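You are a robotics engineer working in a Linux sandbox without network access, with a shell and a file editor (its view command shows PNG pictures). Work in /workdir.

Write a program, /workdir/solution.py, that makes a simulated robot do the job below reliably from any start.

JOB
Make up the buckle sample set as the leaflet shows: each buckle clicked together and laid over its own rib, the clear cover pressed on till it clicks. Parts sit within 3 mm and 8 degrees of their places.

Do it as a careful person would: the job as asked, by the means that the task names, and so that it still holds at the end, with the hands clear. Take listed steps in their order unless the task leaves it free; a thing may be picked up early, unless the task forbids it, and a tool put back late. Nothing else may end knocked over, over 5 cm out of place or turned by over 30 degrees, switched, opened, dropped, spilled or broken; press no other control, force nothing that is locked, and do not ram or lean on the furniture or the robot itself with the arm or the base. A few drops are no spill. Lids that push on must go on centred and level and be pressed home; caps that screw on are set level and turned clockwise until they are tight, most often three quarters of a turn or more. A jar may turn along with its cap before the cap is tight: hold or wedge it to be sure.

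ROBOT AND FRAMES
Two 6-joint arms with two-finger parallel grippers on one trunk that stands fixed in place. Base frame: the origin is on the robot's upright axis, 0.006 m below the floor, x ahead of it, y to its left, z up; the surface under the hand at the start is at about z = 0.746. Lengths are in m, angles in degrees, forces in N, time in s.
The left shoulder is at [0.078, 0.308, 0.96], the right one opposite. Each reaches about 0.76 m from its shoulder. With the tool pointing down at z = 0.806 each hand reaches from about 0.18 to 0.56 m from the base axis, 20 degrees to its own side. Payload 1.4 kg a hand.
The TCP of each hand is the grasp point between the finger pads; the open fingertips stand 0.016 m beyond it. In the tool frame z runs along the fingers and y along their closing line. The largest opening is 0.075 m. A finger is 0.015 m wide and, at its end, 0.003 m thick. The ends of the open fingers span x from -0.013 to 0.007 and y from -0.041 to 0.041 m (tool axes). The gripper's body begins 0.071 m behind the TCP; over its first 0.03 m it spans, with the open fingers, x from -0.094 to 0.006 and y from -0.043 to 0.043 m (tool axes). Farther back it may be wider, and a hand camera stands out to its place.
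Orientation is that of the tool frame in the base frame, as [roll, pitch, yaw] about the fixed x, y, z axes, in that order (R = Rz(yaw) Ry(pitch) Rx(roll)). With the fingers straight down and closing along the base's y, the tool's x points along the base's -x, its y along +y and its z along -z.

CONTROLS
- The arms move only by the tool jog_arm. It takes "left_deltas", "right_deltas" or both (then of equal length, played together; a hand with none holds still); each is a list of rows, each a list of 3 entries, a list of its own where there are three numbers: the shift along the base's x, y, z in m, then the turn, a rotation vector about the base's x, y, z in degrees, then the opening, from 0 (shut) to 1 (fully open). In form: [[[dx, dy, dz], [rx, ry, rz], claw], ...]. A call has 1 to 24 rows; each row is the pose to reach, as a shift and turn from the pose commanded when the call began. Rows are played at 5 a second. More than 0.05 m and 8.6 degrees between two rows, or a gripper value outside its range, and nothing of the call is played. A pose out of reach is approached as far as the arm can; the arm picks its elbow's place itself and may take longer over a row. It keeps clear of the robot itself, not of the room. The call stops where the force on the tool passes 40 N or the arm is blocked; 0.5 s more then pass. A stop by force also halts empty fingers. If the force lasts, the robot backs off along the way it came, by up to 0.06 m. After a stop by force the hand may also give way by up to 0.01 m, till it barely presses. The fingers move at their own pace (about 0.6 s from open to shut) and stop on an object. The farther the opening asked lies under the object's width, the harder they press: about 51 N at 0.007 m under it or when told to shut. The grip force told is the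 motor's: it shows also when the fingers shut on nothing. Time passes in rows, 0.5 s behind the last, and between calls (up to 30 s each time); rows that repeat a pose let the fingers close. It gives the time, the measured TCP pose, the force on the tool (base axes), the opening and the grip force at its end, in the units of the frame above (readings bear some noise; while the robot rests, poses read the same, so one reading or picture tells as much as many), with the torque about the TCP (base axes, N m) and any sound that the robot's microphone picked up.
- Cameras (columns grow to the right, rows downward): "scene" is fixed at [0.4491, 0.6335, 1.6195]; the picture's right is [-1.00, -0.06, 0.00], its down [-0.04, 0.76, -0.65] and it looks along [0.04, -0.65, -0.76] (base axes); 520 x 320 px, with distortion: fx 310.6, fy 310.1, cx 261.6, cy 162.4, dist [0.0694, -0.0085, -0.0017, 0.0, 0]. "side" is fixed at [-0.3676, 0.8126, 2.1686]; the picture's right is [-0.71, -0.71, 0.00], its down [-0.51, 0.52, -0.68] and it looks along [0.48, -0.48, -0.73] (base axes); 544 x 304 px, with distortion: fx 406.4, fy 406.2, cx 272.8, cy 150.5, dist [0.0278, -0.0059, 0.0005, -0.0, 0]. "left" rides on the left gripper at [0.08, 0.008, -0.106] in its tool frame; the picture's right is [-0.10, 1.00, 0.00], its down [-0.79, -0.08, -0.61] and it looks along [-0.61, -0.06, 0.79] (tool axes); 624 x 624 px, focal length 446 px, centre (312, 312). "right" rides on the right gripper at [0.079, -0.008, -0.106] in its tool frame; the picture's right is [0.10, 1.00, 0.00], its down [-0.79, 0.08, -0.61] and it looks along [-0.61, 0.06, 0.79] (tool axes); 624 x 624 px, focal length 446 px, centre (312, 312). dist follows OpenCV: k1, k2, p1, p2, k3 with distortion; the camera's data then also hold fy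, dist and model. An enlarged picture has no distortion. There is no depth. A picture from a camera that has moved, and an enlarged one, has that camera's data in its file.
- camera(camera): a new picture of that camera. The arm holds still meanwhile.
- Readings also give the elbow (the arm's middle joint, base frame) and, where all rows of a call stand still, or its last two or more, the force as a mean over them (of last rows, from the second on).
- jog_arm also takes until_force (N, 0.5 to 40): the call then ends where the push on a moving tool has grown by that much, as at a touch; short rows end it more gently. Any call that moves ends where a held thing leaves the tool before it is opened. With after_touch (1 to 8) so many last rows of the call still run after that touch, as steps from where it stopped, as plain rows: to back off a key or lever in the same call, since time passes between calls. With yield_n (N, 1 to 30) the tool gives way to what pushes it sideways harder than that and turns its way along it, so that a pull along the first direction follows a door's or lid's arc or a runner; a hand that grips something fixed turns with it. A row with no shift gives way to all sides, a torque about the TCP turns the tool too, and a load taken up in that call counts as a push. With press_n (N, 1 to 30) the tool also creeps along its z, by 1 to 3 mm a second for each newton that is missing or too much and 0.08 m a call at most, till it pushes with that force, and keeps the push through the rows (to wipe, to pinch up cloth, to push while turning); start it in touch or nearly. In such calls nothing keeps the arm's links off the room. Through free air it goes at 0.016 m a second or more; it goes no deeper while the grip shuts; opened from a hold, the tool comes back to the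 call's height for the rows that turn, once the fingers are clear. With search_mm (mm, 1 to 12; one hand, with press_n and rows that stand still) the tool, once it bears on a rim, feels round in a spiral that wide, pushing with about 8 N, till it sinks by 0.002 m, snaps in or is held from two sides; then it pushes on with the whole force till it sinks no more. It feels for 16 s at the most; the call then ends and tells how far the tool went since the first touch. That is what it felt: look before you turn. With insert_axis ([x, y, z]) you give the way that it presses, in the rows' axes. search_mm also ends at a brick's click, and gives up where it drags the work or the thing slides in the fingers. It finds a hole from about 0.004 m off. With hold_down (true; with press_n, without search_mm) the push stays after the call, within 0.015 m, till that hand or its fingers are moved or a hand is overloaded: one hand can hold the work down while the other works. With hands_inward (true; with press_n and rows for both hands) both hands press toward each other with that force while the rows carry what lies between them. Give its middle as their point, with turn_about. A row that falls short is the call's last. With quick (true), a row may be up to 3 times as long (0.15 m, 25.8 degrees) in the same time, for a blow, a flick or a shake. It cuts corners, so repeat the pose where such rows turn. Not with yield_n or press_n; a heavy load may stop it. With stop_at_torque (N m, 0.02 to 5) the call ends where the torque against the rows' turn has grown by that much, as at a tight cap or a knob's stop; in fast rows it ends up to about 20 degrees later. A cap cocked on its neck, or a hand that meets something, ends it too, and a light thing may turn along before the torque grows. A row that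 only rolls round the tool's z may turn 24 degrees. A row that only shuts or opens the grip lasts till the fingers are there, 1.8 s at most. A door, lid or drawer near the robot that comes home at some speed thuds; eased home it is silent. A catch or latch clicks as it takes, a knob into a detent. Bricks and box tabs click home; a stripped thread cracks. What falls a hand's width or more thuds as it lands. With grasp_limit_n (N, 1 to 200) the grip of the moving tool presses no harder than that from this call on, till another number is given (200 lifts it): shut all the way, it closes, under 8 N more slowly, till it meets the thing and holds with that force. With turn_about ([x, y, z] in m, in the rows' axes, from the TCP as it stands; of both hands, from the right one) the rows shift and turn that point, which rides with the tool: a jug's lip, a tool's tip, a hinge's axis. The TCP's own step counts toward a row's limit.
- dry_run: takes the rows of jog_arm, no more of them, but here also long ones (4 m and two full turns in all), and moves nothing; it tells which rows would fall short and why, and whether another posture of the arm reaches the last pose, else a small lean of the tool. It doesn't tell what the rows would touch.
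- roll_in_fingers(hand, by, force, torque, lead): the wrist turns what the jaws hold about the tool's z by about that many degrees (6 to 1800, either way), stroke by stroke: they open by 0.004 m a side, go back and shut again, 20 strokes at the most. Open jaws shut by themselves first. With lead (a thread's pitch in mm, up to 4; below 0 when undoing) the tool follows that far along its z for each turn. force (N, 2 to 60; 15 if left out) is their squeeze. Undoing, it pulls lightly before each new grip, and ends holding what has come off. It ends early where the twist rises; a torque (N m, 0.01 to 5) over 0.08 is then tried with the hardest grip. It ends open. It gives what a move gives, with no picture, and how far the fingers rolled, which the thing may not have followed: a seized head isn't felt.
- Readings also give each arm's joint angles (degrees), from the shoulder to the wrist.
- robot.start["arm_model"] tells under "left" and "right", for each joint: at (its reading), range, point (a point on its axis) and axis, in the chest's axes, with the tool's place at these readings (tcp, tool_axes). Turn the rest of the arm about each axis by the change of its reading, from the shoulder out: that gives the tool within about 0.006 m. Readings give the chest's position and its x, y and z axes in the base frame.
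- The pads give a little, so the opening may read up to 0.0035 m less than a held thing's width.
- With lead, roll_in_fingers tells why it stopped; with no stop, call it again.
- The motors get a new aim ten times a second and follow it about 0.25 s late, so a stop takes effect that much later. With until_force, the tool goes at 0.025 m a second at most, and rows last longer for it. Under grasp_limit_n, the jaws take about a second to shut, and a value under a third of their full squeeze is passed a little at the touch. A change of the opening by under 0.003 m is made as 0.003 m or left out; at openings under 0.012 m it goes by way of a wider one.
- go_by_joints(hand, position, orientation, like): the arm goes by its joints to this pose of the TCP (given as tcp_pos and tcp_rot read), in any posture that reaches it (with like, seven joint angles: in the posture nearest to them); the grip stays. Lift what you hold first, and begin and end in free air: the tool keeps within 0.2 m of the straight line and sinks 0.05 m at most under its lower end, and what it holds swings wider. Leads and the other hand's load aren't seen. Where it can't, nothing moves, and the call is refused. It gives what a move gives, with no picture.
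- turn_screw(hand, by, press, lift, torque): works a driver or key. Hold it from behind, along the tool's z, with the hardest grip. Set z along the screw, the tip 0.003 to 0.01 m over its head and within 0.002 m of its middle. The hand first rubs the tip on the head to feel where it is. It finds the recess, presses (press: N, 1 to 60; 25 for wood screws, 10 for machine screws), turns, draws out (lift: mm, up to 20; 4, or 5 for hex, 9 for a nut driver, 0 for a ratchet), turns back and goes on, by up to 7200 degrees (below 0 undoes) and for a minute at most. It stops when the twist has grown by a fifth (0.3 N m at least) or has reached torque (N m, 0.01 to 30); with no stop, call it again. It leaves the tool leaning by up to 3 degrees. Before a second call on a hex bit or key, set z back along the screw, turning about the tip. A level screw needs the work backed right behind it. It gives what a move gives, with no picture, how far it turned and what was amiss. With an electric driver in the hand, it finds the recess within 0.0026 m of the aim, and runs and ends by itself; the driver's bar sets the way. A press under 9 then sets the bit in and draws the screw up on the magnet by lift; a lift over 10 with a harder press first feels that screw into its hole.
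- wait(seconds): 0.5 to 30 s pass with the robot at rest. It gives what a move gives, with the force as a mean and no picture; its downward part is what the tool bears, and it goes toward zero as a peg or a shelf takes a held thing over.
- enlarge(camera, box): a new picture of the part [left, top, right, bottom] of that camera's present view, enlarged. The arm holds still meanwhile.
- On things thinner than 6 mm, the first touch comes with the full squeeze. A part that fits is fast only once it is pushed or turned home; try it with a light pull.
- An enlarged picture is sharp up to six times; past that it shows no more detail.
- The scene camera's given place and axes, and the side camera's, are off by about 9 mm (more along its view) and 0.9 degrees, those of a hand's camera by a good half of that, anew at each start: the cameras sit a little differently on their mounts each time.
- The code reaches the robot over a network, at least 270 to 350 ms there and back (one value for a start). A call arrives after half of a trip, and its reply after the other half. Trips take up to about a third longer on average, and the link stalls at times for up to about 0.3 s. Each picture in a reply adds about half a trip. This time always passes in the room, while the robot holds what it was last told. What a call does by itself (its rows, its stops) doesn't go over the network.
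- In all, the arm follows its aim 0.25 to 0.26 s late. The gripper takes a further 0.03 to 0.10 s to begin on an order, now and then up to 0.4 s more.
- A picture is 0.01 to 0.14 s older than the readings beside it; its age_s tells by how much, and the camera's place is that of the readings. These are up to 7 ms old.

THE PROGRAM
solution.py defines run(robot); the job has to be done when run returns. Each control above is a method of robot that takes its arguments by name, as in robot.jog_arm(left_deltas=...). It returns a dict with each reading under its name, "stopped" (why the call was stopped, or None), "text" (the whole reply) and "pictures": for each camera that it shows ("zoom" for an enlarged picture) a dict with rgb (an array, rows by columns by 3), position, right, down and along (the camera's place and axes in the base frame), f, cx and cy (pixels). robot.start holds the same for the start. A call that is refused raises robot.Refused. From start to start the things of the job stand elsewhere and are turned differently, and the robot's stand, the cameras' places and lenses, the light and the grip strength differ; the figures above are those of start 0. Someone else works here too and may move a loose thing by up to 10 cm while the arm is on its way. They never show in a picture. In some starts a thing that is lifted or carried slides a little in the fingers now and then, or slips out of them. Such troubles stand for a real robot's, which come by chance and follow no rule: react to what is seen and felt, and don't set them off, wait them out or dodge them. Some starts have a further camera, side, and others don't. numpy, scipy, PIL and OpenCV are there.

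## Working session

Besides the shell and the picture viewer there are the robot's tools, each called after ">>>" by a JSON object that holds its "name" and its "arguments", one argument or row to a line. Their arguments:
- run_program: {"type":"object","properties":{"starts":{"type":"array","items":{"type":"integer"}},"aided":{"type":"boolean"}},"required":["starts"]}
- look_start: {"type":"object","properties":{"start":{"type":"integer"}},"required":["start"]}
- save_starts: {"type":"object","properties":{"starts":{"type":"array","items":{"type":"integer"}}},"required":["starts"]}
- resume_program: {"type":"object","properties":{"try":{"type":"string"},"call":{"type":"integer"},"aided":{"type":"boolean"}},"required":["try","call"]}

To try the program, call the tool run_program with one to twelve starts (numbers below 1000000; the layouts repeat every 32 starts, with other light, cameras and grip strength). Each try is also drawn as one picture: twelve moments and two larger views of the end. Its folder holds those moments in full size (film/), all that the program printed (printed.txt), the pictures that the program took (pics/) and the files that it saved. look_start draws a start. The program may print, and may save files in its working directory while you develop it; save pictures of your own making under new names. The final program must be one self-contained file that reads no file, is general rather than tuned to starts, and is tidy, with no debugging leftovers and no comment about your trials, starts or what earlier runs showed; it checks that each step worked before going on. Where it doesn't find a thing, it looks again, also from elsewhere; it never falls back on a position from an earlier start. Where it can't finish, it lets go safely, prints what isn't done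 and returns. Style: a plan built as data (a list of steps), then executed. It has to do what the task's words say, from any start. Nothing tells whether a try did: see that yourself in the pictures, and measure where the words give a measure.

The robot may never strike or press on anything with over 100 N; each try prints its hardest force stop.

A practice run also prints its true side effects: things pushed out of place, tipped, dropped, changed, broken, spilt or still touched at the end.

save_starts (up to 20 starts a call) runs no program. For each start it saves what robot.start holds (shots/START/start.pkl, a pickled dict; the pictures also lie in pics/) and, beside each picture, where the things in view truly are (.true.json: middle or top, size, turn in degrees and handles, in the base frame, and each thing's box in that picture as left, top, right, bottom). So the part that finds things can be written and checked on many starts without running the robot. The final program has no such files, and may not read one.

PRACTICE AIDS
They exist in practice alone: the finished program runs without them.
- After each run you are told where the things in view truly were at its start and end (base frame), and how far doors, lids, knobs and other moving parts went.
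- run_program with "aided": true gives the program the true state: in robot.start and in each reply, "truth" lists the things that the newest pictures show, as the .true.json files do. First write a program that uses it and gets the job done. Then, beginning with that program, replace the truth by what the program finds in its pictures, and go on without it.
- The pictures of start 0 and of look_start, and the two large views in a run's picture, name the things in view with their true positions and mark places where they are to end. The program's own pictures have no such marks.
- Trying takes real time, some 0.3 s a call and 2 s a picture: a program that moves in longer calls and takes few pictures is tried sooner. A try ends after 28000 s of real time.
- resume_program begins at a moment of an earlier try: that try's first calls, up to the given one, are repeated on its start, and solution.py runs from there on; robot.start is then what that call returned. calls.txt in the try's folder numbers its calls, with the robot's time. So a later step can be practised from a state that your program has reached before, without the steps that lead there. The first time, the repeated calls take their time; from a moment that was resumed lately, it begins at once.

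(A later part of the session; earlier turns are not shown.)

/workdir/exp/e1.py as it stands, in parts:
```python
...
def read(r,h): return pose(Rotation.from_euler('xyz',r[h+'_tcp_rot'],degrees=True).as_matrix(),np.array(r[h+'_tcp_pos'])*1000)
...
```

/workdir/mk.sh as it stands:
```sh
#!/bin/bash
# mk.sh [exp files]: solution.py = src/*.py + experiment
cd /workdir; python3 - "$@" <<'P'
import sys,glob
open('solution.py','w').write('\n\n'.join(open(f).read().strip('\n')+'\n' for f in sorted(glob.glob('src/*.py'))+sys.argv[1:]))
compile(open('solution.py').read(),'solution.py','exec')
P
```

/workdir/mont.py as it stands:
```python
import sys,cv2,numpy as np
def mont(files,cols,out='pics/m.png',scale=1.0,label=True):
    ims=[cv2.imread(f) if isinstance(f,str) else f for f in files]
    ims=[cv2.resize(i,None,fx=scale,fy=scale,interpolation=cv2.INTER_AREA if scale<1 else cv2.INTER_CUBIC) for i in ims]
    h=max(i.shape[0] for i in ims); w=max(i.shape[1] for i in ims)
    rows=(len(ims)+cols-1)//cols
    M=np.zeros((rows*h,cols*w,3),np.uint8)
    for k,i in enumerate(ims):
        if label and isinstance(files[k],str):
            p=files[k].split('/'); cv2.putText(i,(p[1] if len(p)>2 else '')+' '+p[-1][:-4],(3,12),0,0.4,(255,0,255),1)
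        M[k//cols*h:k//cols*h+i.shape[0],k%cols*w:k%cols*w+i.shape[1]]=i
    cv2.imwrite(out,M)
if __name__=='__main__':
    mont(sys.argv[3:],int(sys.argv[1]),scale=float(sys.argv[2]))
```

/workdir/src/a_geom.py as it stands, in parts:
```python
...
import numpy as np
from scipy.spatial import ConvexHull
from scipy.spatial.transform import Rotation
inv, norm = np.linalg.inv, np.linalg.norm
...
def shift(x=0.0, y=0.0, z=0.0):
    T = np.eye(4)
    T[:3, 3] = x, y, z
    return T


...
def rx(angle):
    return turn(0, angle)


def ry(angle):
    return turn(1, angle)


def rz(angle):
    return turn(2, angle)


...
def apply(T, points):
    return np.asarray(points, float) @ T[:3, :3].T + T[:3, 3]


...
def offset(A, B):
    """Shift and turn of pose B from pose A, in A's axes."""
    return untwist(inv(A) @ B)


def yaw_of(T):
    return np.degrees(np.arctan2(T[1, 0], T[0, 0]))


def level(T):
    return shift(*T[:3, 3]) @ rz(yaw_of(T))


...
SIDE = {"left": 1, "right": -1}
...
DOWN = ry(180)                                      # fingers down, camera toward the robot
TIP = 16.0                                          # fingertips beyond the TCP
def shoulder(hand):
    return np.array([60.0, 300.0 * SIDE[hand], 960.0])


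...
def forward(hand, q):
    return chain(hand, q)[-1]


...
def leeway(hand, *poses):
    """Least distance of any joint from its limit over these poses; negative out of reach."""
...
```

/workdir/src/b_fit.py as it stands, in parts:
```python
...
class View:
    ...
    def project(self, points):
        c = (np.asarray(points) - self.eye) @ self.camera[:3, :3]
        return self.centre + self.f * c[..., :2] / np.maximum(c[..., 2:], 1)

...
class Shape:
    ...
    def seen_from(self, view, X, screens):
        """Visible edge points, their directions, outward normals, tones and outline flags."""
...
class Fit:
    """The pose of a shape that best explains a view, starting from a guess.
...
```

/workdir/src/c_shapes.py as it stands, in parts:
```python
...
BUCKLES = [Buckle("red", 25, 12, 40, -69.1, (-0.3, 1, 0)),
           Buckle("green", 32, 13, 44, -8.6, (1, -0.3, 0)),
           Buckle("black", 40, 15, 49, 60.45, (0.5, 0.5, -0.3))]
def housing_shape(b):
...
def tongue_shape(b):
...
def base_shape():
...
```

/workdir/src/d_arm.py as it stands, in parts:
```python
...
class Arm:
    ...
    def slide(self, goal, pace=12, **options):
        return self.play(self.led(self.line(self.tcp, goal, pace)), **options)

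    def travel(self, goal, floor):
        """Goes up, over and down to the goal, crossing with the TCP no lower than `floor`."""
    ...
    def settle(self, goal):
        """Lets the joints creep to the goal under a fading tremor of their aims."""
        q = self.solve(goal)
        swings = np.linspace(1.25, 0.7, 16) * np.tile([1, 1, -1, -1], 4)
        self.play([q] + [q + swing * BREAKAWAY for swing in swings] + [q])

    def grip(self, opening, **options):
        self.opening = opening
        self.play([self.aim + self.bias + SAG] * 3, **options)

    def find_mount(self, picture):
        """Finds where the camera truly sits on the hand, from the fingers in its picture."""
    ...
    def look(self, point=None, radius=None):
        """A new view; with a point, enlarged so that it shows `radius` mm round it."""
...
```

```bash
cd /workdir && sed -i 's/^from scipy.spatial import ConvexHull/from scipy.optimize import least_squares\nfrom scipy.spatial import ConvexHull/' src/a_geom.py && cat > exp/lib.py <<'E'
import pickle,os
np.set_printoptions(precision=2,suppress=True,linewidth=170)
def truepose(t): return shift(t['centre'][0]*1000,t['centre'][1]*1000,t['foot_top_z'][0]*1000)@rz(t['yaw'])
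def hold(x,y,z,yaw,tilt=0):
    G=rz(yaw)@ry(-tilt)@DOWN@shift(1,0,5-TIP)
    return shift(x,y,z-apply(G,[(5.3,0,TIP),(-7,0,TIP-1.5)])[:,2].min())@G
def viewpose(arm,P,d,roll,tilt=0,lean=0):
    a=P-shoulder(arm.hand); R=rz(np.degrees(np.arctan2(a[1],a[0])))@ry(-tilt)@rx(lean)@rz(roll)@DOWN
    return shift(*P)@R@shift(*(-arm.mount[:3,3]-d*np.array([-.4,0,.916])))
def init(v,S,X,r=12):
    return max((Fit(v,S,X@shift(a,b),(20,20,8,3,3,5),(12,8,5,3,2,1),prior=X) for a in (-r,0,r) for b in (-r,0,r)),key=lambda f:f.score)
N=[0]
def dump(v,tag,*items):
    img=(255*(np.clip(v.rgb[...,::-1],0,255)/255)**.7).astype(np.uint8).copy()
    for S,X,scr in items:
        P,_,_,_,o,_=S.seen_from(v,X,scr)
        for p,oo in zip(v.project(apply(X,P)),o): cv2.circle(img,tuple(int(a) for a in p*16),12,(255,0,255) if oo else (255,255,0),-1,cv2.LINE_AA,4)
    cv2.imwrite(f'v{N[0]:02d}_{tag}.png',img); N[0]+=1
class Rig:
    def __init__(s,robot):
        s.robot=robot; s.arms={h:Arm(robot,h) for h in SIDE}; s.BS=base_shape(); s.truth={t['name']:t for t in robot.start.get('truth',[])}
    def park(s,a): a.travel(shift(300,330*SIDE[a.hand],900)@DOWN,s.B[2,3]+90)
    def calibrate(s):
        X0=truepose(s.truth['grey sample base']); obs=[]
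        for h,a in s.arms.items(): assert a.find_mount(s.robot.start['pictures'][h])
        s.B=X0
        for h,a in s.arms.items():
            X=X0
            for roll,tilt,lean in ((-90,10,0),(-30,-5,20),(30,30,-20),(90,10,0)):
                for more in range(0,50,5):
                    T=viewpose(a,X[:3,3],240,roll,tilt+more,lean)
                    if leeway(h,T)>5: break
                a.travel(T,X[2,3]+70); v=a.look(); F=init(v,s.BS,X,20)
                if F.score>.7: X=level(F.pose); obs.append((h,a.reading,inv(a.tcp)@F.pose))
                else: print('bad view',F.score)
            s.park(a)
        def model(p): return {'left':p[:6],'right':p[6:12]},shift(*p[12:15])@rz(p[15])
        W=[]
        for h,q,rel in obs:
            X=forward(h,q)@rel; J=np.array([offset(X,forward(h,q+d)@rel) for d in np.eye(6)*0.2]).T
            W.append(inv(np.linalg.cholesky(J@J.T+np.diag([.3,.3,.5,.3,.3,.15])**2)))
        def res(p):
            b,X=model(p); return np.concatenate([w@offset(X,forward(h,q+b[h])@rel) for w,(h,q,rel) in zip(W,obs)]+[p[:12]/2])
        b,s.B=model(least_squares(res,np.r_[np.zeros(12),X0[:3,3],yaw_of(X0)],loss='soft_l1').x)
        for h,a in s.arms.items(): a.bias=b[h]
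        s.fix=s.B@inv(X0); s.z=s.B[2,3]; print('bias',b,offset(X0,s.B))
    def save(s,**k): pickle.dump((s.B,s.fix,s.truth,{h:{k:v for k,v in vars(a).items() if k in('bias','mount','lens','aim','opening','adrift')} for h,a in s.arms.items()},k),open('state_%d.pkl'%round(max(a.reply['time_s'] for a in s.arms.values())),'wb'))
    def load(s,f):
        s.B,s.fix,s.truth,A,k=pickle.loads(f); s.z=s.B[2,3]
        for h in A: vars(s.arms[h]).update(A[h])
        return k
    def pick(s,a,S,X,G,w,mid):
        a.opening=75; a.travel(shift(z=45)@X@G,s.z+70); v=a.look(); F=init(v,S,X); X=level(F.pose); print('found',F.score,offset(X,F.pose)[3:5],X[2,3]-s.z); dump(v,'find',(S,F.pose,()))
        a.opening=min(75,w+24); a.slide(X@G); print('at grasp',offset(X@G,a.tcp)); a.settle(X@G); print('settled',offset(X@G,a.tcp))
        v=a.look(); F=Fit(v,S,X,(4,4,4,1,1,2),(6,4,2,1,1)); print('pre',F.score,offset(X,F.pose)); dump(v,'pre',(S,F.pose,()))
        a.grip(0); print('width',a.width); a.slide(shift(z=40)@a.tcp)
        v=a.look(); F=Fit(v,S,a.tcp@inv(G),(4,4,4,3,3,3),(6,4,2,1,1)); print('held',F.score,offset(a.tcp@inv(G),F.pose)); dump(v,'held',(S,F.pose,()))
        return inv(F.pose)@a.tcp
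    def both(s,a,S,G,tag,scr=()):
        v=a.look(); F=Fit(v,S,a.tcp@inv(G),(2,2,2,2,2,2),(4,2,1,1),scr); sc=[(S.solids,F.pose)]+list(scr)
        FB=Fit(v,s.BS,s.B,(4,4,4,1,1,2),(6,4,2,1,1),sc); dump(v,tag,(S,F.pose,scr),(s.BS,FB.pose,sc)); s.B=FB.pose
        return F,FB
E
cat > exp/e2.py <<'E'
def run(robot):
    g=Rig(robot); g.calibrate(); g.save(); a=g.arms['left']; b=BUCKLES[1]; S=housing_shape(b)
    X=g.fix@truepose(g.truth['green buckle housing'])@shift(y=-b.length/2)
    G=g.pick(a,S,X,hold(0,b.slot_y,3,90),b.width,None)
    up=shift(z=b.rib_height+4)
    a.travel(g.B@b.seat@up@G,g.z+60)
    for i in range(4):
        F,FB=g.both(a,S,G,'over'); G=inv(F.pose)@a.tcp; print('over',round(F.score,2),round(FB.score,2),FB.count,offset(g.B@b.seat@up,F.pose),np.sqrt(np.diag(FB.cov)))
        T=g.B@b.seat@up@G; a.settle(T); print('   read',offset(T@inv(G),a.tcp@inv(G)))
    g.save(G=G)
    for z in (b.rib_height-2,b.rib_height-7,-1):
        a.settle(g.B@b.seat@shift(z=z)@G)
        F,FB=g.both(a,S,G,'down'); G=inv(F.pose)@a.tcp; print('down',round(F.score,2),round(FB.score,2),FB.count,offset(g.B@b.seat,F.pose),a.force)
    a.grip(b.width+16); a.slide(shift(z=40)@a.tcp); v=a.look(); g.park(a); g.save()
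E
./mk.sh exp/lib.py exp/e2.py
```

```text
(no output)
```

>>> {"name": "run_program", "arguments": {
  "starts": [3],
  "aided": true
}}

```text
start 3: the program ran to its end; ended at 137 s after 51 calls; force stops 0; side effects: none; picture: runs/010_start3/film.png
truly, at the start (base frame, m): grey sample base middle [0.377, -0.016, 0.753], turned -72.0 degrees; red buckle housing middle [0.519, 0.075, 0.746], turned -77.0 degrees; green buckle housing middle [0.459, 0.184, 0.747], turned -124.0 degrees; black buckle housing middle [0.668, 0.236, 0.748], turned -76.0 degrees; red buckle tongue middle [0.454, -0.382, 0.746], turned -84.0 degrees; green buckle tongue middle [0.401, -0.271, 0.747], turned -98.0 degrees; black buckle tongue middle [0.654, -0.427, 0.748], turned -98.0 degrees; clear sample cover middle [0.66, 0.012, 0.764], turned -100.0 degrees
truly, at the end (base frame, m): grey sample base middle [0.376, -0.015, 0.753], turned -72.0 degrees; red buckle housing middle [0.519, 0.075, 0.746], turned -77.0 degrees; green buckle housing middle [0.391, -0.001, 0.759], turned -72.0 degrees; black buckle housing middle [0.668, 0.236, 0.748], turned -76.0 degrees; red buckle tongue middle [0.454, -0.382, 0.746], turned -84.0 degrees; green buckle tongue middle [0.401, -0.271, 0.747], turned -98.0 degrees; black buckle tongue middle [0.654, -0.427, 0.748], turned -98.0 degrees; clear sample cover middle [0.66, 0.012, 0.764], turned -100.0 degrees
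bias {'left': array([-1.16,  0.12,  0.64, -0.71,  1.56,  1.17]), 'right': array([-0.45,  0.09,  0.72,  1.23, -1.34,  3.51])} [ 0.36 -5.76 -1.98  0.    0.   -0.38]
found 0.9277777777777778 [-0.55  0.02] -1.7434862795780646
at grasp [-0.86  2.05 -2.01 -0.1  -0.25 -0.33]
settled [ 2.13 -1.04  0.37  0.02  0.34 -0.03]
pre 0.9293478260869565 [-1.14 -0.47  0.85 -0.25  0.18  0.19]
width 40.0
held 1.0 [-0.01  1.52  1.04 -0.29  0.28 -0.21]
over 0.95 0.94 292 [ 1.45 -0.08  2.61 -0.34 -0.59  0.47] [0.42 0.19 0.23 0.33 0.35 0.22]
   read [-3.59 -2.29 -2.97 -0.26  0.62 -0.05]
over 0.93 0.96 276 [-3.53 -2.99 -2.76 -0.55  0.83 -0.17] [0.45 0.2  0.32 0.36 0.35 0.22]
   read [ 0.14 -0.19  1.27  0.06 -0.06 -0.05]
over 0.95 0.93 296 [ 0.58 -1.49  1.7   0.08  0.02 -0.14] [0.41 0.18 0.24 0.31 0.34 0.22]
   read [-0.27  0.36 -0.1   0.07  0.03 -0.14]
over 0.94 0.9 282 [-0.98  0.85 -0.13  0.09  0.04 -0.02] [0.45 0.19 0.28 0.33 0.35 0.23]
   read [-1.71 -0.16  0.18 -0.11  0.14 -0.13]
down 0.93 0.97 251 [ 0.08  0.42  9.27 -0.13  0.15  0.14] [ 0.4 -0.5 -0.7]
down 0.78 0.96 228 [ 0.02 -0.41  4.43  0.01 -0.07  0.06] [ 1.9 -1.6 -0.5]
down 0.77 0.92 217 [ 0.35 -0.05  0.46 -0.36  0.12 -0.11] [-2.3  2.   0.6]
```

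```bash
cd /workdir; ls runs/010_start3; cat runs/010_start3/calls.txt | tr '\n' ';'; python3 mont.py 3 0.8 runs/010_start3/v0[012679]*
```

```text
calls.txt
film
film.png
pics
printed.txt
solution.py
state_112.pkl
state_137.pkl
state_71.pkl
v00_find.png
v01_pre.png
v02_held.png
v03_over.png
v04_over.png
v05_over.png
v06_over.png
v07_down.png
v08_down.png
v09_down.png
1 1.0 s go_by_joints;2 6.6 s jog_arm;3 10.7 s jog_arm;4 11.0 s camera;5 16.3 s jog_arm;6 16.7 s camera;7 22.8 s jog_arm;8 24.0 s jog_arm;9 24.3 s camera;10 30.3 s jog_arm;11 30.6 s camera;12 35.7 s jog_arm;13 36.7 s go_by_joints;14 40.8 s jog_arm;15 41.1 s camera;16 46.6 s jog_arm;17 46.9 s camera;18 53.1 s jog_arm;19 54.2 s jog_arm;20 54.5 s camera;21 60.4 s jog_arm;22 60.7 s camera;23 66.8 s jog_arm;24 70.6 s jog_arm;25 74.8 s jog_arm;26 75.2 s camera;27 77.7 s jog_arm;28 82.2 s jog_arm;29 82.5 s camera;30 84.4 s jog_arm;31 86.4 s jog_arm;32 86.7 s camera;33 91.6 s jog_arm;34 92.1 s camera;35 96.8 s jog_arm;36 97.1 s camera;37 101.8 s jog_arm;38 102.2 s camera;39 106.9 s jog_arm;40 107.3 s camera;41 111.9 s jog_arm;42 116.4 s jog_arm;43 116.7 s camera;44 121.4 s jog_arm;45 121.7 s camera;46 126.4 s jog_arm;47 126.7 s camera;48 128.6 s jog_arm;49 130.8 s jog_arm;50 131.1 s camera;51 136.6 s jog_arm;
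```

View /workdir/pics/m.png

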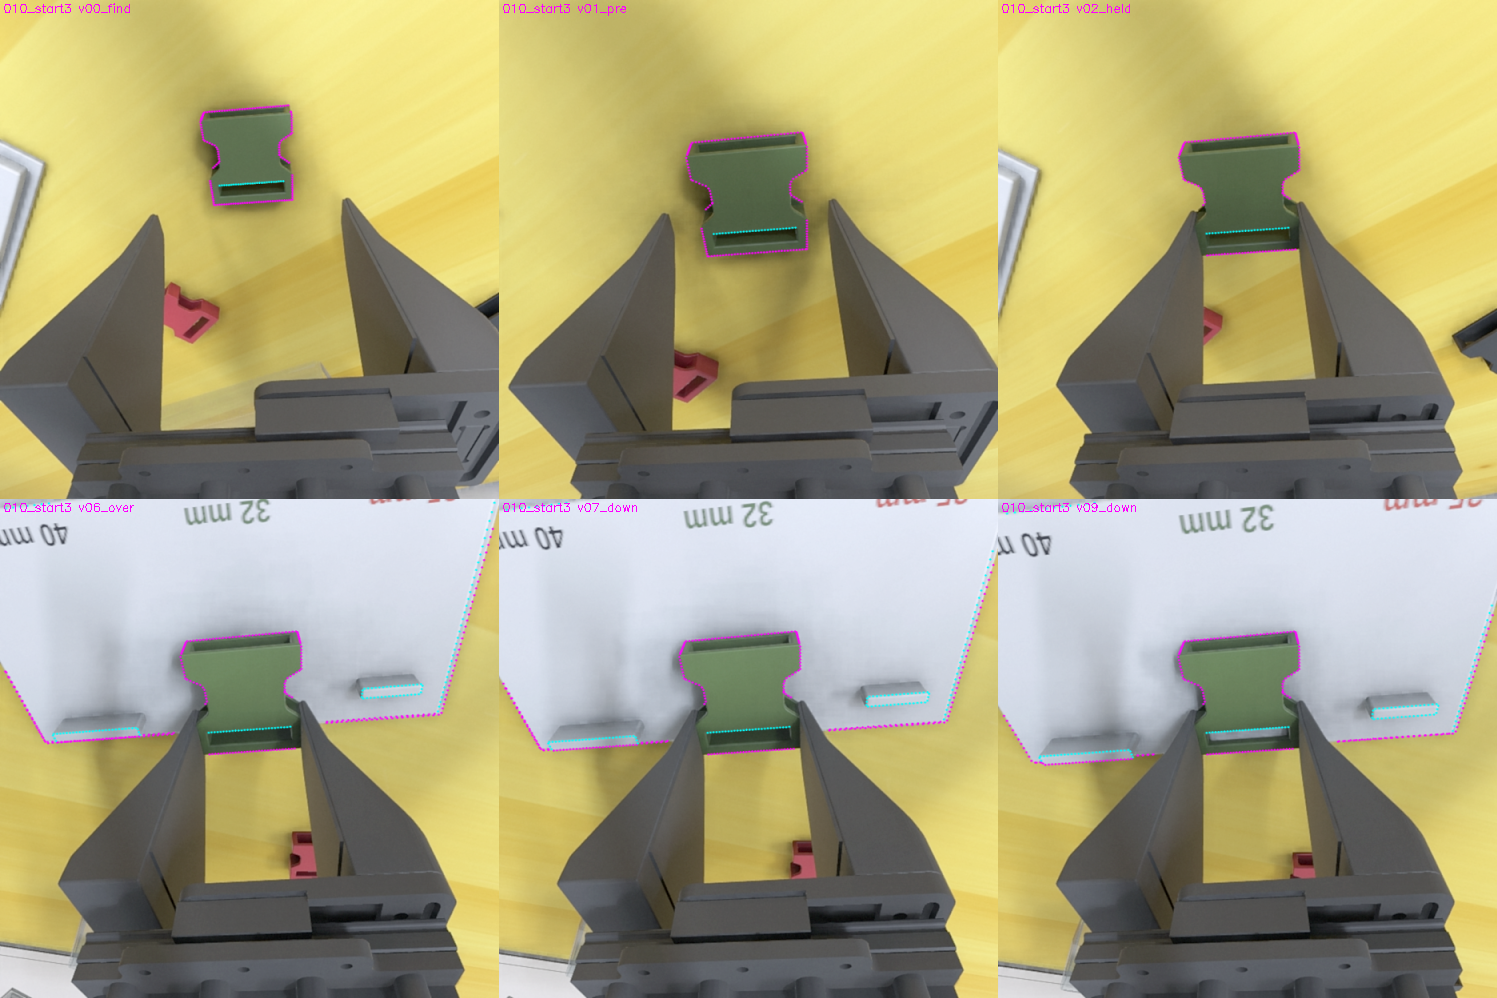

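```bash
cd /workdir && cat > st.sh <<'E'
python3 -c "print('STATE=%r'%open('$1','rb').read())" > exp/state.py
E
chmod +x st.sh; sed -i "s/k in('bias','mount','lens','aim'/k in('bias','mount','aim'/" exp/lib.py; python3 - <<'E'
import pickle
for n in (71,112,137):
    f=f'/workdir/runs/010_start3/state_{n}.pkl'; d=pickle.load(open(f,'rb'))
    for h in d[3]: d[3][h].pop('lens',None)
    pickle.dump(d,open(f,'wb'))
E
sed -i "s/for h in A: vars(s.arms\[h\]).update(A\[h\])/for h in A: vars(s.arms[h]).update(A[h],lens=dict(rgb=np.zeros((624,624,3)),f=446,cx=312,cy=312))/" exp/lib.py
./st.sh runs/010_start3/state_137.pkl; cat > exp/e3.py <<'E'
def run(robot):
    g=Rig(robot); g.load(STATE); a=g.arms['right']; b=BUCKLES[1]; S=tongue_shape(b); HS=housing_shape(b); g.z=738.2
    X=g.fix@truepose(g.truth['green buckle tongue'])@shift(y=(b.FRAME-b.prongs)/2)
    G=g.pick(a,S,X,hold(0,-14,3,90),b.width,None)
    up=shift(y=-b.prongs-6,z=5)
    a.travel(g.B@b.seat@up@G,g.z+60)
    def see(tag):
        F,FB=g.both(a,S,G,tag,[(HS.solids,g.B@b.seat)]); print(tag,round(F.score,2),round(FB.score,2),FB.count,offset(g.B@b.seat,F.pose),'base',offset(B0,g.B)[[0,1,5]],a.force,[l for l in a.reply['text'].split('\n') if 'ound' in l]); return inv(F.pose)@a.tcp
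    B0=g.B; G=see('over'); B0=g.B
    for y,z in ((-4,1),(-2,0),(4,0),(10,0),(15,0)):
        a.settle(g.B@b.seat@shift(0,y-b.prongs,z)@G); G=see('in'); g.save(G=G)
    for y,z in ((22,0),(30,0)):
        a.settle(g.B@b.seat@shift(0,y-b.prongs,z)@G); G=see('in'); g.save(G=G)
E
./mk.sh exp/lib.py exp/state.py exp/e3.py
```

```text
(no output)
```

>>> {"name": "resume_program", "arguments": {
  "try": "010_start3",
  "call": 51,
  "aided": true
}}

```text
start 3: the program ran to its end; ended at 192 s after 24 calls; force stops 0; side effects: buckle medium plug is still touched; picture: runs/011_start3/film.png
truly, at the start (base frame, m): grey sample base middle [0.377, -0.016, 0.753], turned -72.0 degrees; red buckle housing middle [0.519, 0.075, 0.746], turned -77.0 degrees; green buckle housing middle [0.459, 0.184, 0.747], turned -124.0 degrees; black buckle housing middle [0.668, 0.236, 0.748], turned -76.0 degrees; red buckle tongue middle [0.454, -0.382, 0.746], turned -84.0 degrees; green buckle tongue middle [0.401, -0.271, 0.747], turned -98.0 degrees; black buckle tongue middle [0.654, -0.427, 0.748], turned -98.0 degrees; clear sample cover middle [0.66, 0.012, 0.764], turned -100.0 degrees
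truly, at the end (base frame, m): grey sample base middle [0.412, 0.012, 0.753], turned -81.0 degrees; red buckle housing middle [0.519, 0.075, 0.746], turned -77.0 degrees; green buckle housing middle [0.428, 0.022, 0.759], turned -80.0 degrees; black buckle housing middle [0.668, 0.236, 0.748], turned -76.0 degrees; red buckle tongue middle [0.454, -0.382, 0.746], turned -84.0 degrees; green buckle tongue middle [0.375, 0.005, 0.759], turned -78.0 degrees; black buckle tongue middle [0.654, -0.427, 0.748], turned -98.0 degrees; clear sample cover middle [0.66, 0.012, 0.764], turned -100.0 degrees
found 0.7851851851851852 [-0.31  0.09] -2.1548238670363844
at grasp [ 1.97 -1.05  0.87  0.17  0.19  0.43]
settled [ 1.33  0.23 -1.    0.05  0.1   0.03]
pre 0.748062015503876 [ 2.21  0.5   1.3  -0.07  0.03 -0.22]
width 40.0
held 0.9019607843137255 [-0.04  1.89  0.33 -0.26  0.21 -0.  ]
over 0.81 0.97 221 [  0.46 -34.36   5.7    0.07   0.02  -0.29] base [-0.99 -1.64  0.29] [ 0.6 -0.5  0.8] []
in 0.71 0.97 209 [ -1.14 -31.16   2.27   0.64   0.08   0.12] base [ 0.43  0.17 -0.07] [ 0.7 -0.2 -0.1] []
in 0.59 0.97 181 [ -0.47 -32.74  -0.14  -0.05  -0.31   0.14] base [ 1.41  1.18 -0.33] [ 1.   0.3 -1. ] []
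in 0.64 0.96 189 [  2.06 -30.13  -0.48  -0.06  -0.58  -0.22] base [-0.24  5.05 -0.03] [-0.5 -0.7  0.2] []
in 0.77 0.6 210 [  4.7  -17.82   1.26   0.52  -0.57   2.29] base [-3.64  5.01 -2.37] [-0.4  0.6  0.6] []
in 0.88 0.6 204 [  2.92 -19.16   0.56  -0.    -0.1    1.04] base [-5.83 10.58 -3.3 ] [ 1.4  1.1 -0.1] []
in 1.0 0.26 220 [ 4.37 -7.71  0.34  0.16 -0.46  2.9 ] base [-10.53  11.55  -6.03] [ 0.2  0.8 -0.3] []
in 1.0 0.22 218 [ 6.56 -3.74  0.03 -0.45 -0.57  2.9 ] base [-15.27  13.35  -8.98] [-1.1 -1.3 -0.1] []
```

```bash
cd /workdir; ls runs/011_start3; cat runs/011_start3/calls.txt | tail -24| tr '\n' ';'; python3 mont.py 3 0.8 runs/011_start3/v0[345679]*
```

```text
calls.txt
film
film.png
pics
printed.txt
solution.py
state_161.pkl
state_166.pkl
state_171.pkl
state_176.pkl
state_181.pkl
state_186.pkl
state_191.pkl
v00_find.png
v01_pre.png
v02_held.png
v03_over.png
v04_in.png
v05_in.png
v06_in.png
v07_in.png
v08_in.png
v09_in.png
v10_in.png
52 139.6 s jog_arm;53 140.0 s camera;54 142.6 s jog_arm;55 147.1 s jog_arm;56 147.4 s camera;57 149.3 s jog_arm;58 151.5 s jog_arm;59 151.8 s camera;60 156.1 s jog_arm;61 156.4 s camera;62 161.1 s jog_arm;63 161.5 s camera;64 166.2 s jog_arm;65 166.5 s camera;66 171.2 s jog_arm;67 171.6 s camera;68 176.2 s jog_arm;69 176.6 s camera;70 181.2 s jog_arm;71 181.6 s camera;72 186.3 s jog_arm;73 186.6 s camera;74 191.3 s jog_arm;75 191.6 s camera;
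```

View /workdir/pics/m.png

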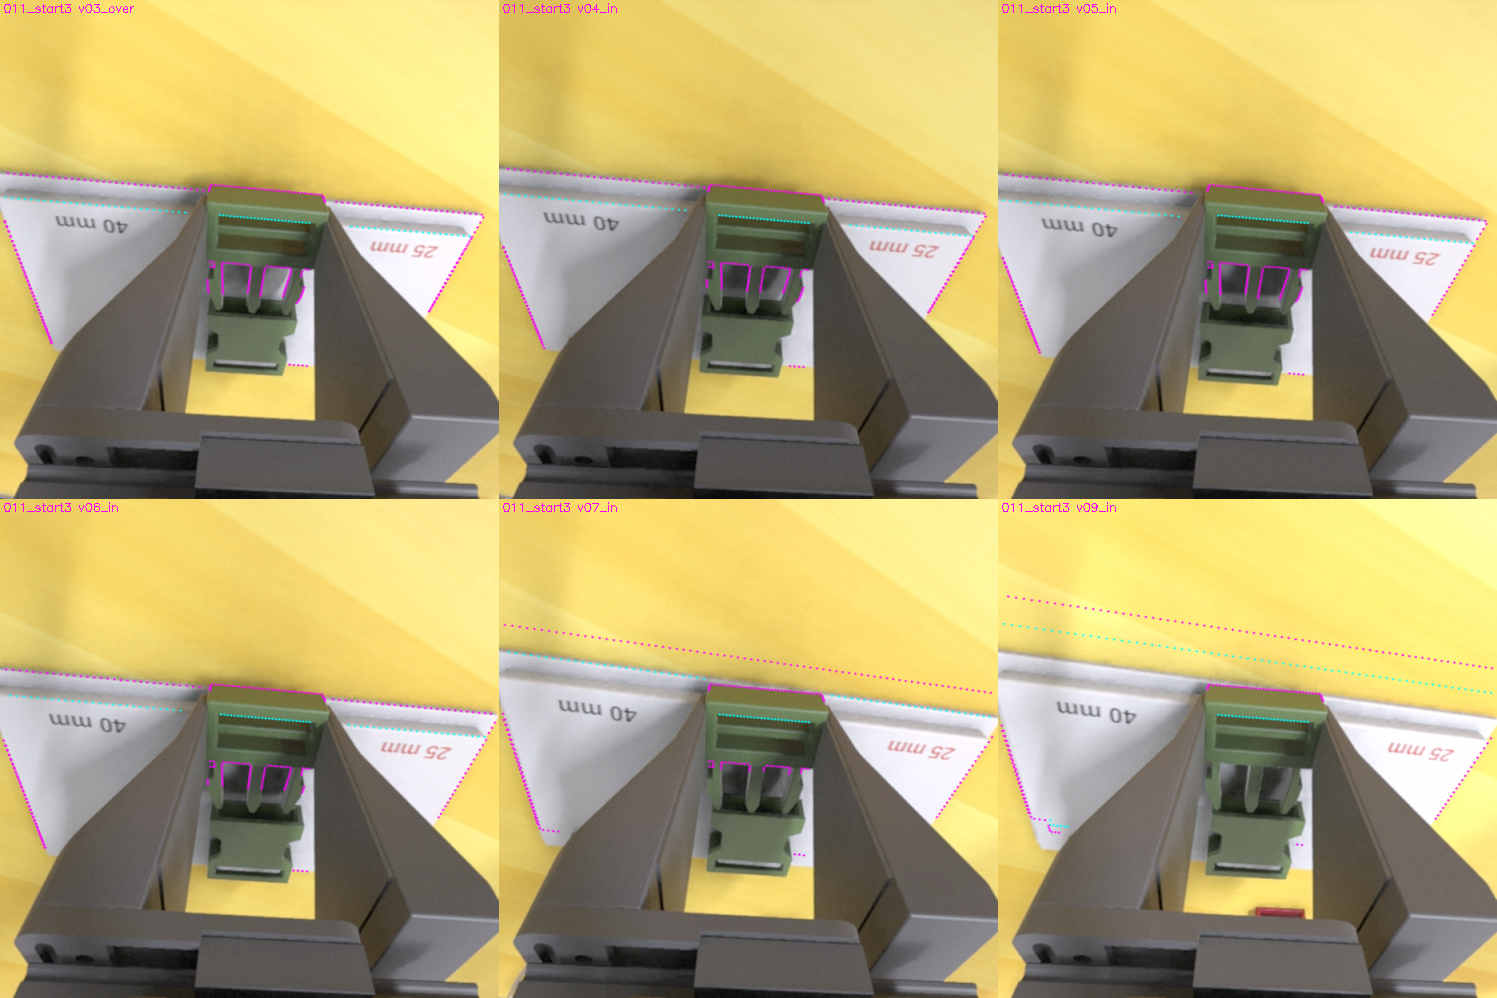

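```bash
cd /workdir && ./st.sh runs/011_start3/state_161.pkl; sed -i "s/FB=Fit(v,s.BS,s.B,(4,4,4,1,1,2),(6,4,2,1,1),sc);/FB=max((Fit(v,s.BS,s.B@shift(y=dy),(6,6,2,.5,.5,3),(6,4,2,1,1),sc) for dy in (0,6,12)),key=lambda f:f.score);/" exp/lib.py; cat > exp/e3.py <<'E'
def run(robot):
    g=Rig(robot); G=g.load(STATE)['G']; a=g.arms['right']; b=BUCKLES[1]; S=tongue_shape(b); HS=housing_shape(b); g.z=738.2
    def see(tag):
        F,FB=g.both(a,S,G,tag,[(HS.solids,g.B@b.seat)]); print(tag,round(F.score,2),round(FB.score,2),FB.count,offset(g.B@b.seat,F.pose),'base',offset(B0,g.B)[[0,1,5]],a.force,[l for l in a.reply['text'].split('\n') if 'ound' in l]); return inv(F.pose)@a.tcp
    B0=g.B
    for y,z in ((1,1),(4,1),(8,1),(12,1),(16,1),(20,1),(24,1),(28,1)):
        a.settle(g.B@b.seat@shift(0,y-b.prongs,z)@G); G=see('in'); g.save(G=G)
        if offset(B0,g.B)[1]>12: break
E
./mk.sh exp/lib.py exp/state.py exp/e3.py
```

```text
(no output)
```

>>> {"name": "resume_program", "arguments": {
  "try": "011_start3",
  "call": 63,
  "aided": true
}}

```text
start 3: the program ran to its end; ended at 172 s after 4 calls; force stops 0; side effects: buckle medium plug is still touched; picture: runs/012_start3/film.png
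truly, at the start (base frame, m): grey sample base middle [0.377, -0.016, 0.753], turned -72.0 degrees; red buckle housing middle [0.519, 0.075, 0.746], turned -77.0 degrees; green buckle housing middle [0.459, 0.184, 0.747], turned -124.0 degrees; black buckle housing middle [0.668, 0.236, 0.748], turned -76.0 degrees; red buckle tongue middle [0.454, -0.382, 0.746], turned -84.0 degrees; green buckle tongue middle [0.401, -0.271, 0.747], turned -98.0 degrees; black buckle tongue middle [0.654, -0.427, 0.748], turned -98.0 degrees; clear sample cover middle [0.66, 0.012, 0.764], turned -100.0 degrees
truly, at the end (base frame, m): grey sample base middle [0.388, -0.01, 0.753], turned -72.0 degrees; red buckle housing middle [0.519, 0.075, 0.746], turned -77.0 degrees; green buckle housing middle [0.403, 0.004, 0.759], turned -72.0 degrees; black buckle housing middle [0.668, 0.236, 0.748], turned -76.0 degrees; red buckle tongue middle [0.454, -0.382, 0.746], turned -84.0 degrees; green buckle tongue middle [0.351, -0.015, 0.759], turned -72.0 degrees; black buckle tongue middle [0.654, -0.427, 0.748], turned -98.0 degrees; clear sample cover middle [0.66, 0.012, 0.764], turned -100.0 degrees
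in 0.67 0.98 187 [  1.47 -37.24   0.47  -0.32  -0.7   -0.08] base [ 0.12  6.42 -0.27] [-1.  -0.5 -0.1] []
in 0.65 0.97 187 [  1.4  -33.43   0.06  -0.26  -0.4    0.18] base [-0.48 13.74 -0.34] [-0.2 -0.4 -0.2] []
```

```bash
cd /workdir && ./st.sh runs/011_start3/state_166.pkl; cat >> exp/lib.py <<'E'
def snd(a): return [l for l in a.reply['text'].split('\n') if not l.startswith(('time_s','left_','right_','chest','left joints','right joints'))]
E
cat > exp/e3.py <<'E'
def run(robot):
    g=Rig(robot); G=g.load(STATE)['G']; a=g.arms['right']; b=BUCKLES[1]; S=tongue_shape(b); HS=housing_shape(b); g.z=738.2
    def see(tag):
        v=a.look(); FB=max((Fit(v,g.BS,g.B@shift(y=dy),(6,6,2,.5,.5,3),(6,4,2,1,1),[(HS.solids,g.B@b.seat)]) for dy in (0,6,12,18)),key=lambda f:f.score); g.B=FB.pose
        scr=[(HS.solids,g.B@b.seat)]
        F=max((Fit(v,S,g.B@b.seat@shift(y=-dy),(3,4,.5,1,1,3),(4,2,1,1),scr) for dy in range(0,36,4)),key=lambda f:f.score*f.count)
        dump(v,tag,(S,F.pose,scr),(g.BS,g.B,())); print(tag,round(F.score,2),round(FB.score,2),FB.count,offset(g.B@b.seat,F.pose),'base',offset(B0,g.B)[[0,1,5]],a.force,snd(a))
    B0=g.B; seat=g.B@b.seat
    a.grip(b.width+14); a.slide(seat@hold(0,-72,5,90)); a.grip(b.width-16); see('behind')
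    for gap in (22,14,8,2,-4):
        a.slide(seat@hold(0,-gap-b.FRAME-9,5,90),pace=5); see('push'); g.save()
E
./mk.sh exp/lib.py exp/state.py exp/e3.py
```

```text
(no output)
```

>>> {"name": "resume_program", "arguments": {
  "try": "011_start3",
  "call": 65,
  "aided": true
}}

```text
start 3: the program ran to its end; ended at 184 s after 14 calls; force stops 0; side effects: buckle medium plug is still touched; picture: runs/013_start3/film.png
truly, at the start (base frame, m): grey sample base middle [0.377, -0.016, 0.753], turned -72.0 degrees; red buckle housing middle [0.519, 0.075, 0.746], turned -77.0 degrees; green buckle housing middle [0.459, 0.184, 0.747], turned -124.0 degrees; black buckle housing middle [0.668, 0.236, 0.748], turned -76.0 degrees; red buckle tongue middle [0.454, -0.382, 0.746], turned -84.0 degrees; green buckle tongue middle [0.401, -0.271, 0.747], turned -98.0 degrees; black buckle tongue middle [0.654, -0.427, 0.748], turned -98.0 degrees; clear sample cover middle [0.66, 0.012, 0.764], turned -100.0 degrees
truly, at the end (base frame, m): grey sample base middle [0.377, -0.015, 0.753], turned -72.0 degrees; red buckle housing middle [0.519, 0.075, 0.746], turned -77.0 degrees; green buckle housing middle [0.392, 0.0, 0.759], turned -72.0 degrees; black buckle housing middle [0.668, 0.236, 0.748], turned -76.0 degrees; red buckle tongue middle [0.454, -0.382, 0.746], turned -84.0 degrees; green buckle tongue middle [0.371, -0.007, 0.759], turned -72.0 degrees; black buckle tongue middle [0.654, -0.427, 0.748], turned -98.0 degrees; clear sample cover middle [0.66, 0.012, 0.764], turned -100.0 degrees
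behind 0.44 0.87 225 [ -0.55 -32.83  -0.01  -0.1   -0.02   0.36] base [-2.52 -0.39  0.23] [ 3.   1.6 -1.1] []
push 0.62 0.9 254 [ -1.89 -20.78   0.    -0.16  -0.03   0.04] base [ 0.97 -0.73  0.13] [-3.2 -1.9  1.4] []
push 0.39 0.94 272 [  2.34 -30.13  -0.07   0.     0.01  -0.1 ] base [ 1.21 -0.7   0.13] [-3.3 -1.5  1. ] []
push 0.4 0.99 278 [ -0.78 -24.77  -0.04  -0.21  -0.04   0.19] base [ 1.06 -0.5   0.01] [-2.4 -2.   1.4] []
push 0.57 1.0 289 [ -1.11 -16.56   0.01  -0.18  -0.06  -0.12] base [ 0.6 -0.4  0. ] [-3.1 -2.2  1. ] []
push 1.0 1.0 289 [-0.68 -0.59  0.05 -0.17  0.02 -0.07] base [1.26 1.28 0.06] [-3.3 -1.5  2.1] []
```

```bash
cd /workdir && ls runs/013_start3; cat runs/013_start3/calls.txt | tail -14| tr '\n' ';'; python3 mont.py 3 0.8 runs/013_start3/v0*
```

```text
calls.txt
film
film.png
pics
printed.txt
solution.py
state_174.pkl
state_177.pkl
state_179.pkl
state_181.pkl
state_184.pkl
v00_behind.png
v01_push.png
v02_push.png
v03_push.png
v04_push.png
v05_push.png
66 168.3 s jog_arm;67 170.0 s jog_arm;68 171.6 s jog_arm;69 171.9 s camera;70 174.4 s jog_arm;71 174.7 s camera;72 176.7 s jog_arm;73 177.0 s camera;74 179.1 s jog_arm;75 179.4 s camera;76 181.4 s jog_arm;77 181.8 s camera;78 183.8 s jog_arm;79 184.2 s camera;
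```

View /workdir/pics/m.png

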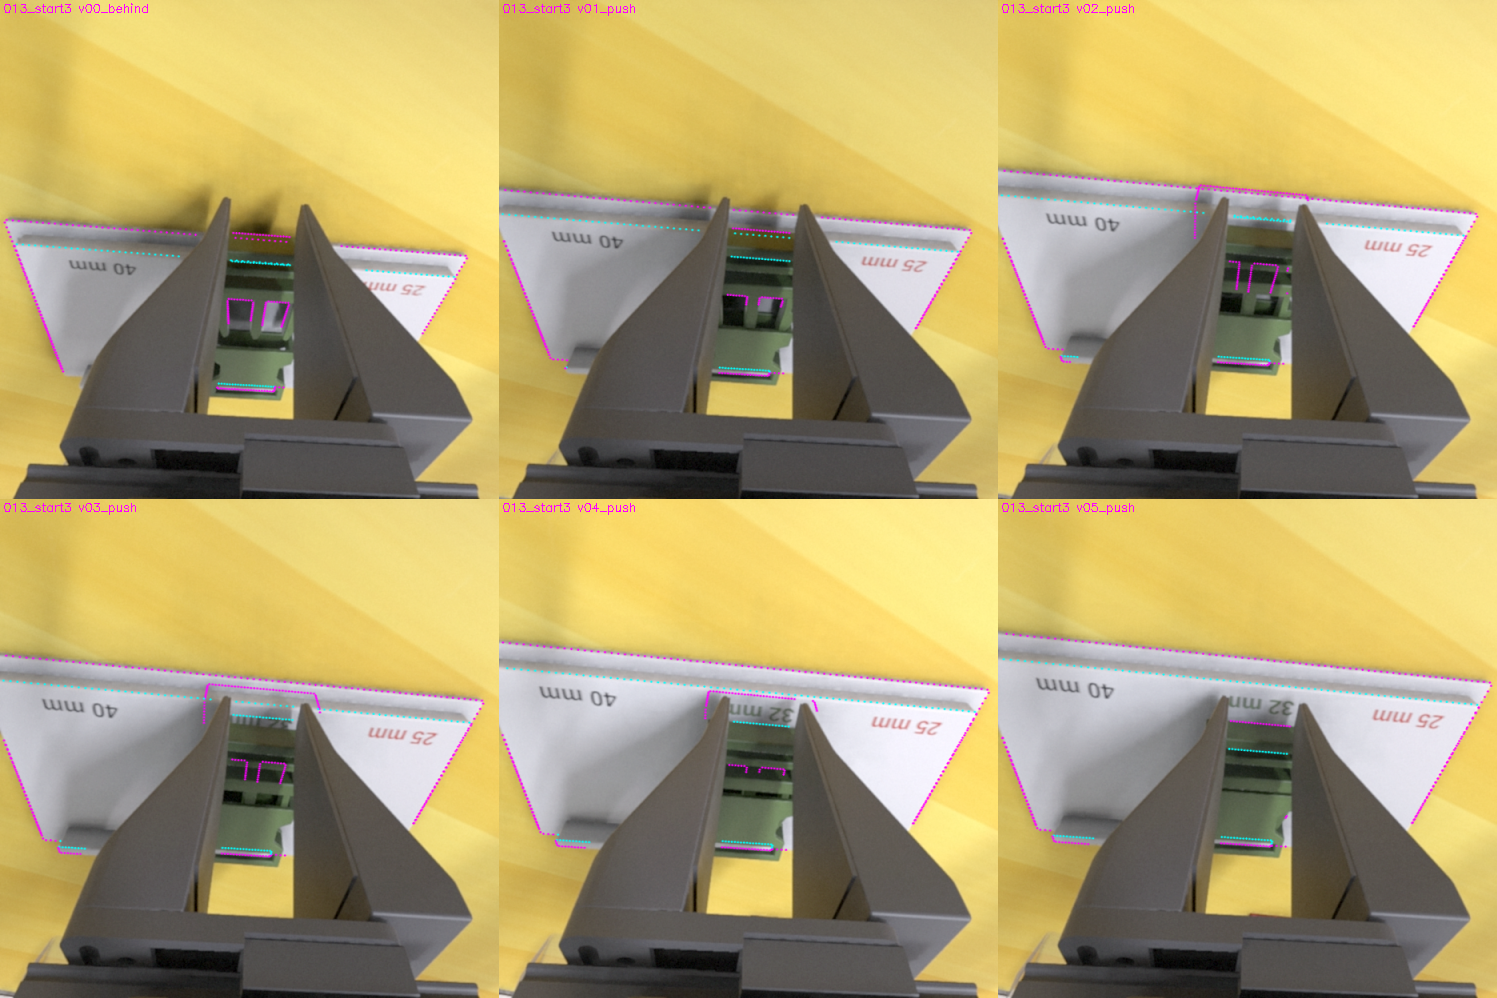

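```bash
cd /workdir && ./st.sh runs/013_start3/state_184.pkl; cat > exp/e3.py <<'E'
def run(robot):
    g=Rig(robot); g.load(STATE); a=g.arms['right']; b=BUCKLES[1]; S=tongue_shape(b); HS=housing_shape(b); g.z=738.2
    def see(tag):
        v=a.look(); scr=[(HS.solids,g.B@b.seat)]; scr2=[(S.solids,g.B@b.seat)]; FB=Fit(v,g.BS,g.B,(6,6,2,.5,.5,3),(6,4,2,1,1),scr+scr2); g.B=FB.pose
        v=a.look(apply(g.B@b.seat,[0,10,6]),50)
        F=Fit(v,S,g.B@b.seat,(2,2,.5,1,1,2),(3,2,1,1),scr); FH=Fit(v,HS,g.B@b.seat,(2,2,.5,1,1,2),(3,2,1,1),scr2)
        dump(v,tag,(S,F.pose,scr),(HS,FH.pose,scr2)); print(tag,round(F.score,2),round(FH.score,2),offset(FH.pose,F.pose),'tip',apply(inv(F.pose)@a.tcp,[0,0,TIP]),a.width,a.force,snd(a))
    a.slide(g.B@b.seat@shift(y=-8)@inv(g.B@b.seat)@a.tcp)
    G=lambda z: g.B@b.seat@hold(0,(b.length-7.7)/2,z,180)
    a.opening=b.length+7.7+8; a.travel(G(b.height+8),g.z+70); see('over'); g.save()
    a.slide(G(b.height-6),pace=4); see('down'); g.save()
    a.grip(0); see('squeezed'); g.save()
    a.grip(b.length+10); a.slide(G(b.height+20)); see('after'); g.save()
E
./mk.sh exp/lib.py exp/state.py exp/e3.py
```

```text
(no output)
```

>>> {"name": "resume_program", "arguments": {
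  "try": "013_start3",
  "call": 79,
  "aided": true
}}

```text
start 3: the program ran to its end; ended at 210 s after 15 calls; force stops 0; side effects: none; picture: runs/014_start3/film.png
truly, at the start (base frame, m): grey sample base middle [0.377, -0.016, 0.753], turned -72.0 degrees; red buckle housing middle [0.519, 0.075, 0.746], turned -77.0 degrees; green buckle housing middle [0.459, 0.184, 0.747], turned -124.0 degrees; black buckle housing middle [0.668, 0.236, 0.748], turned -76.0 degrees; red buckle tongue middle [0.454, -0.382, 0.746], turned -84.0 degrees; green buckle tongue middle [0.401, -0.271, 0.747], turned -98.0 degrees; black buckle tongue middle [0.654, -0.427, 0.748], turned -98.0 degrees; clear sample cover middle [0.66, 0.012, 0.764], turned -100.0 degrees
truly, at the end (base frame, m): grey sample base middle [0.375, -0.014, 0.753], turned -72.0 degrees; red buckle housing middle [0.519, 0.075, 0.746], turned -77.0 degrees; green buckle housing middle [0.39, 0.0, 0.759], turned -72.0 degrees; black buckle housing middle [0.668, 0.236, 0.748], turned -76.0 degrees; red buckle tongue middle [0.454, -0.382, 0.746], turned -84.0 degrees; green buckle tongue middle [0.369, -0.006, 0.759], turned -72.0 degrees; black buckle tongue middle [0.654, -0.427, 0.748], turned -98.0 degrees; clear sample cover middle [0.66, 0.012, 0.764], turned -100.0 degrees
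over 0.93 0.76 [-0.33 -1.74 -0.02  0.44 -0.12 -0.32] tip [ 5.6  18.85 20.61] 59.9 [ 0.  -0.6  0.7] []
down 0.84 0.76 [-0.41 -1.8  -0.05  0.37 -0.45 -0.3 ] tip [ 5.61 17.96 11.15] 59.9 [-1.5 -3.3  1.8] []
squeezed 0.94 0.76 [-0.09 -0.81 -0.13 -0.31 -0.43 -0.05] tip [ 5.36 19.17 11.66] 50.0 [-2.4 -4.1  3.9] ['heard: snap']
after 0.95 0.76 [ 0.   -0.64 -0.01 -0.14  0.21 -0.08] tip [ 0.49 20.87 31.21] 54.0 [-0.6  0.2 -1.9] []
```

```bash
cd /workdir
ls runs/014_start3; cat runs/014_start3/calls.txt | tail -15| tr '\n' ';'; python3 mont.py 2 0.9 runs/014_start3/v0*
```

```text
calls.txt
film
film.png
pics
printed.txt
solution.py
state_194.pkl
state_197.pkl
state_205.pkl
state_209.pkl
v00_over.png
v01_down.png
v02_squeezed.png
v03_after.png
80 185.8 s jog_arm;81 191.5 s jog_arm;82 194.0 s jog_arm;83 194.3 s camera;84 194.8 s enlarge;85 197.3 s jog_arm;86 197.6 s camera;87 198.2 s enlarge;88 204.7 s jog_arm;89 205.0 s camera;90 205.5 s enlarge;91 207.4 s jog_arm;92 209.2 s jog_arm;93 209.6 s camera;94 210.2 s enlarge;
```

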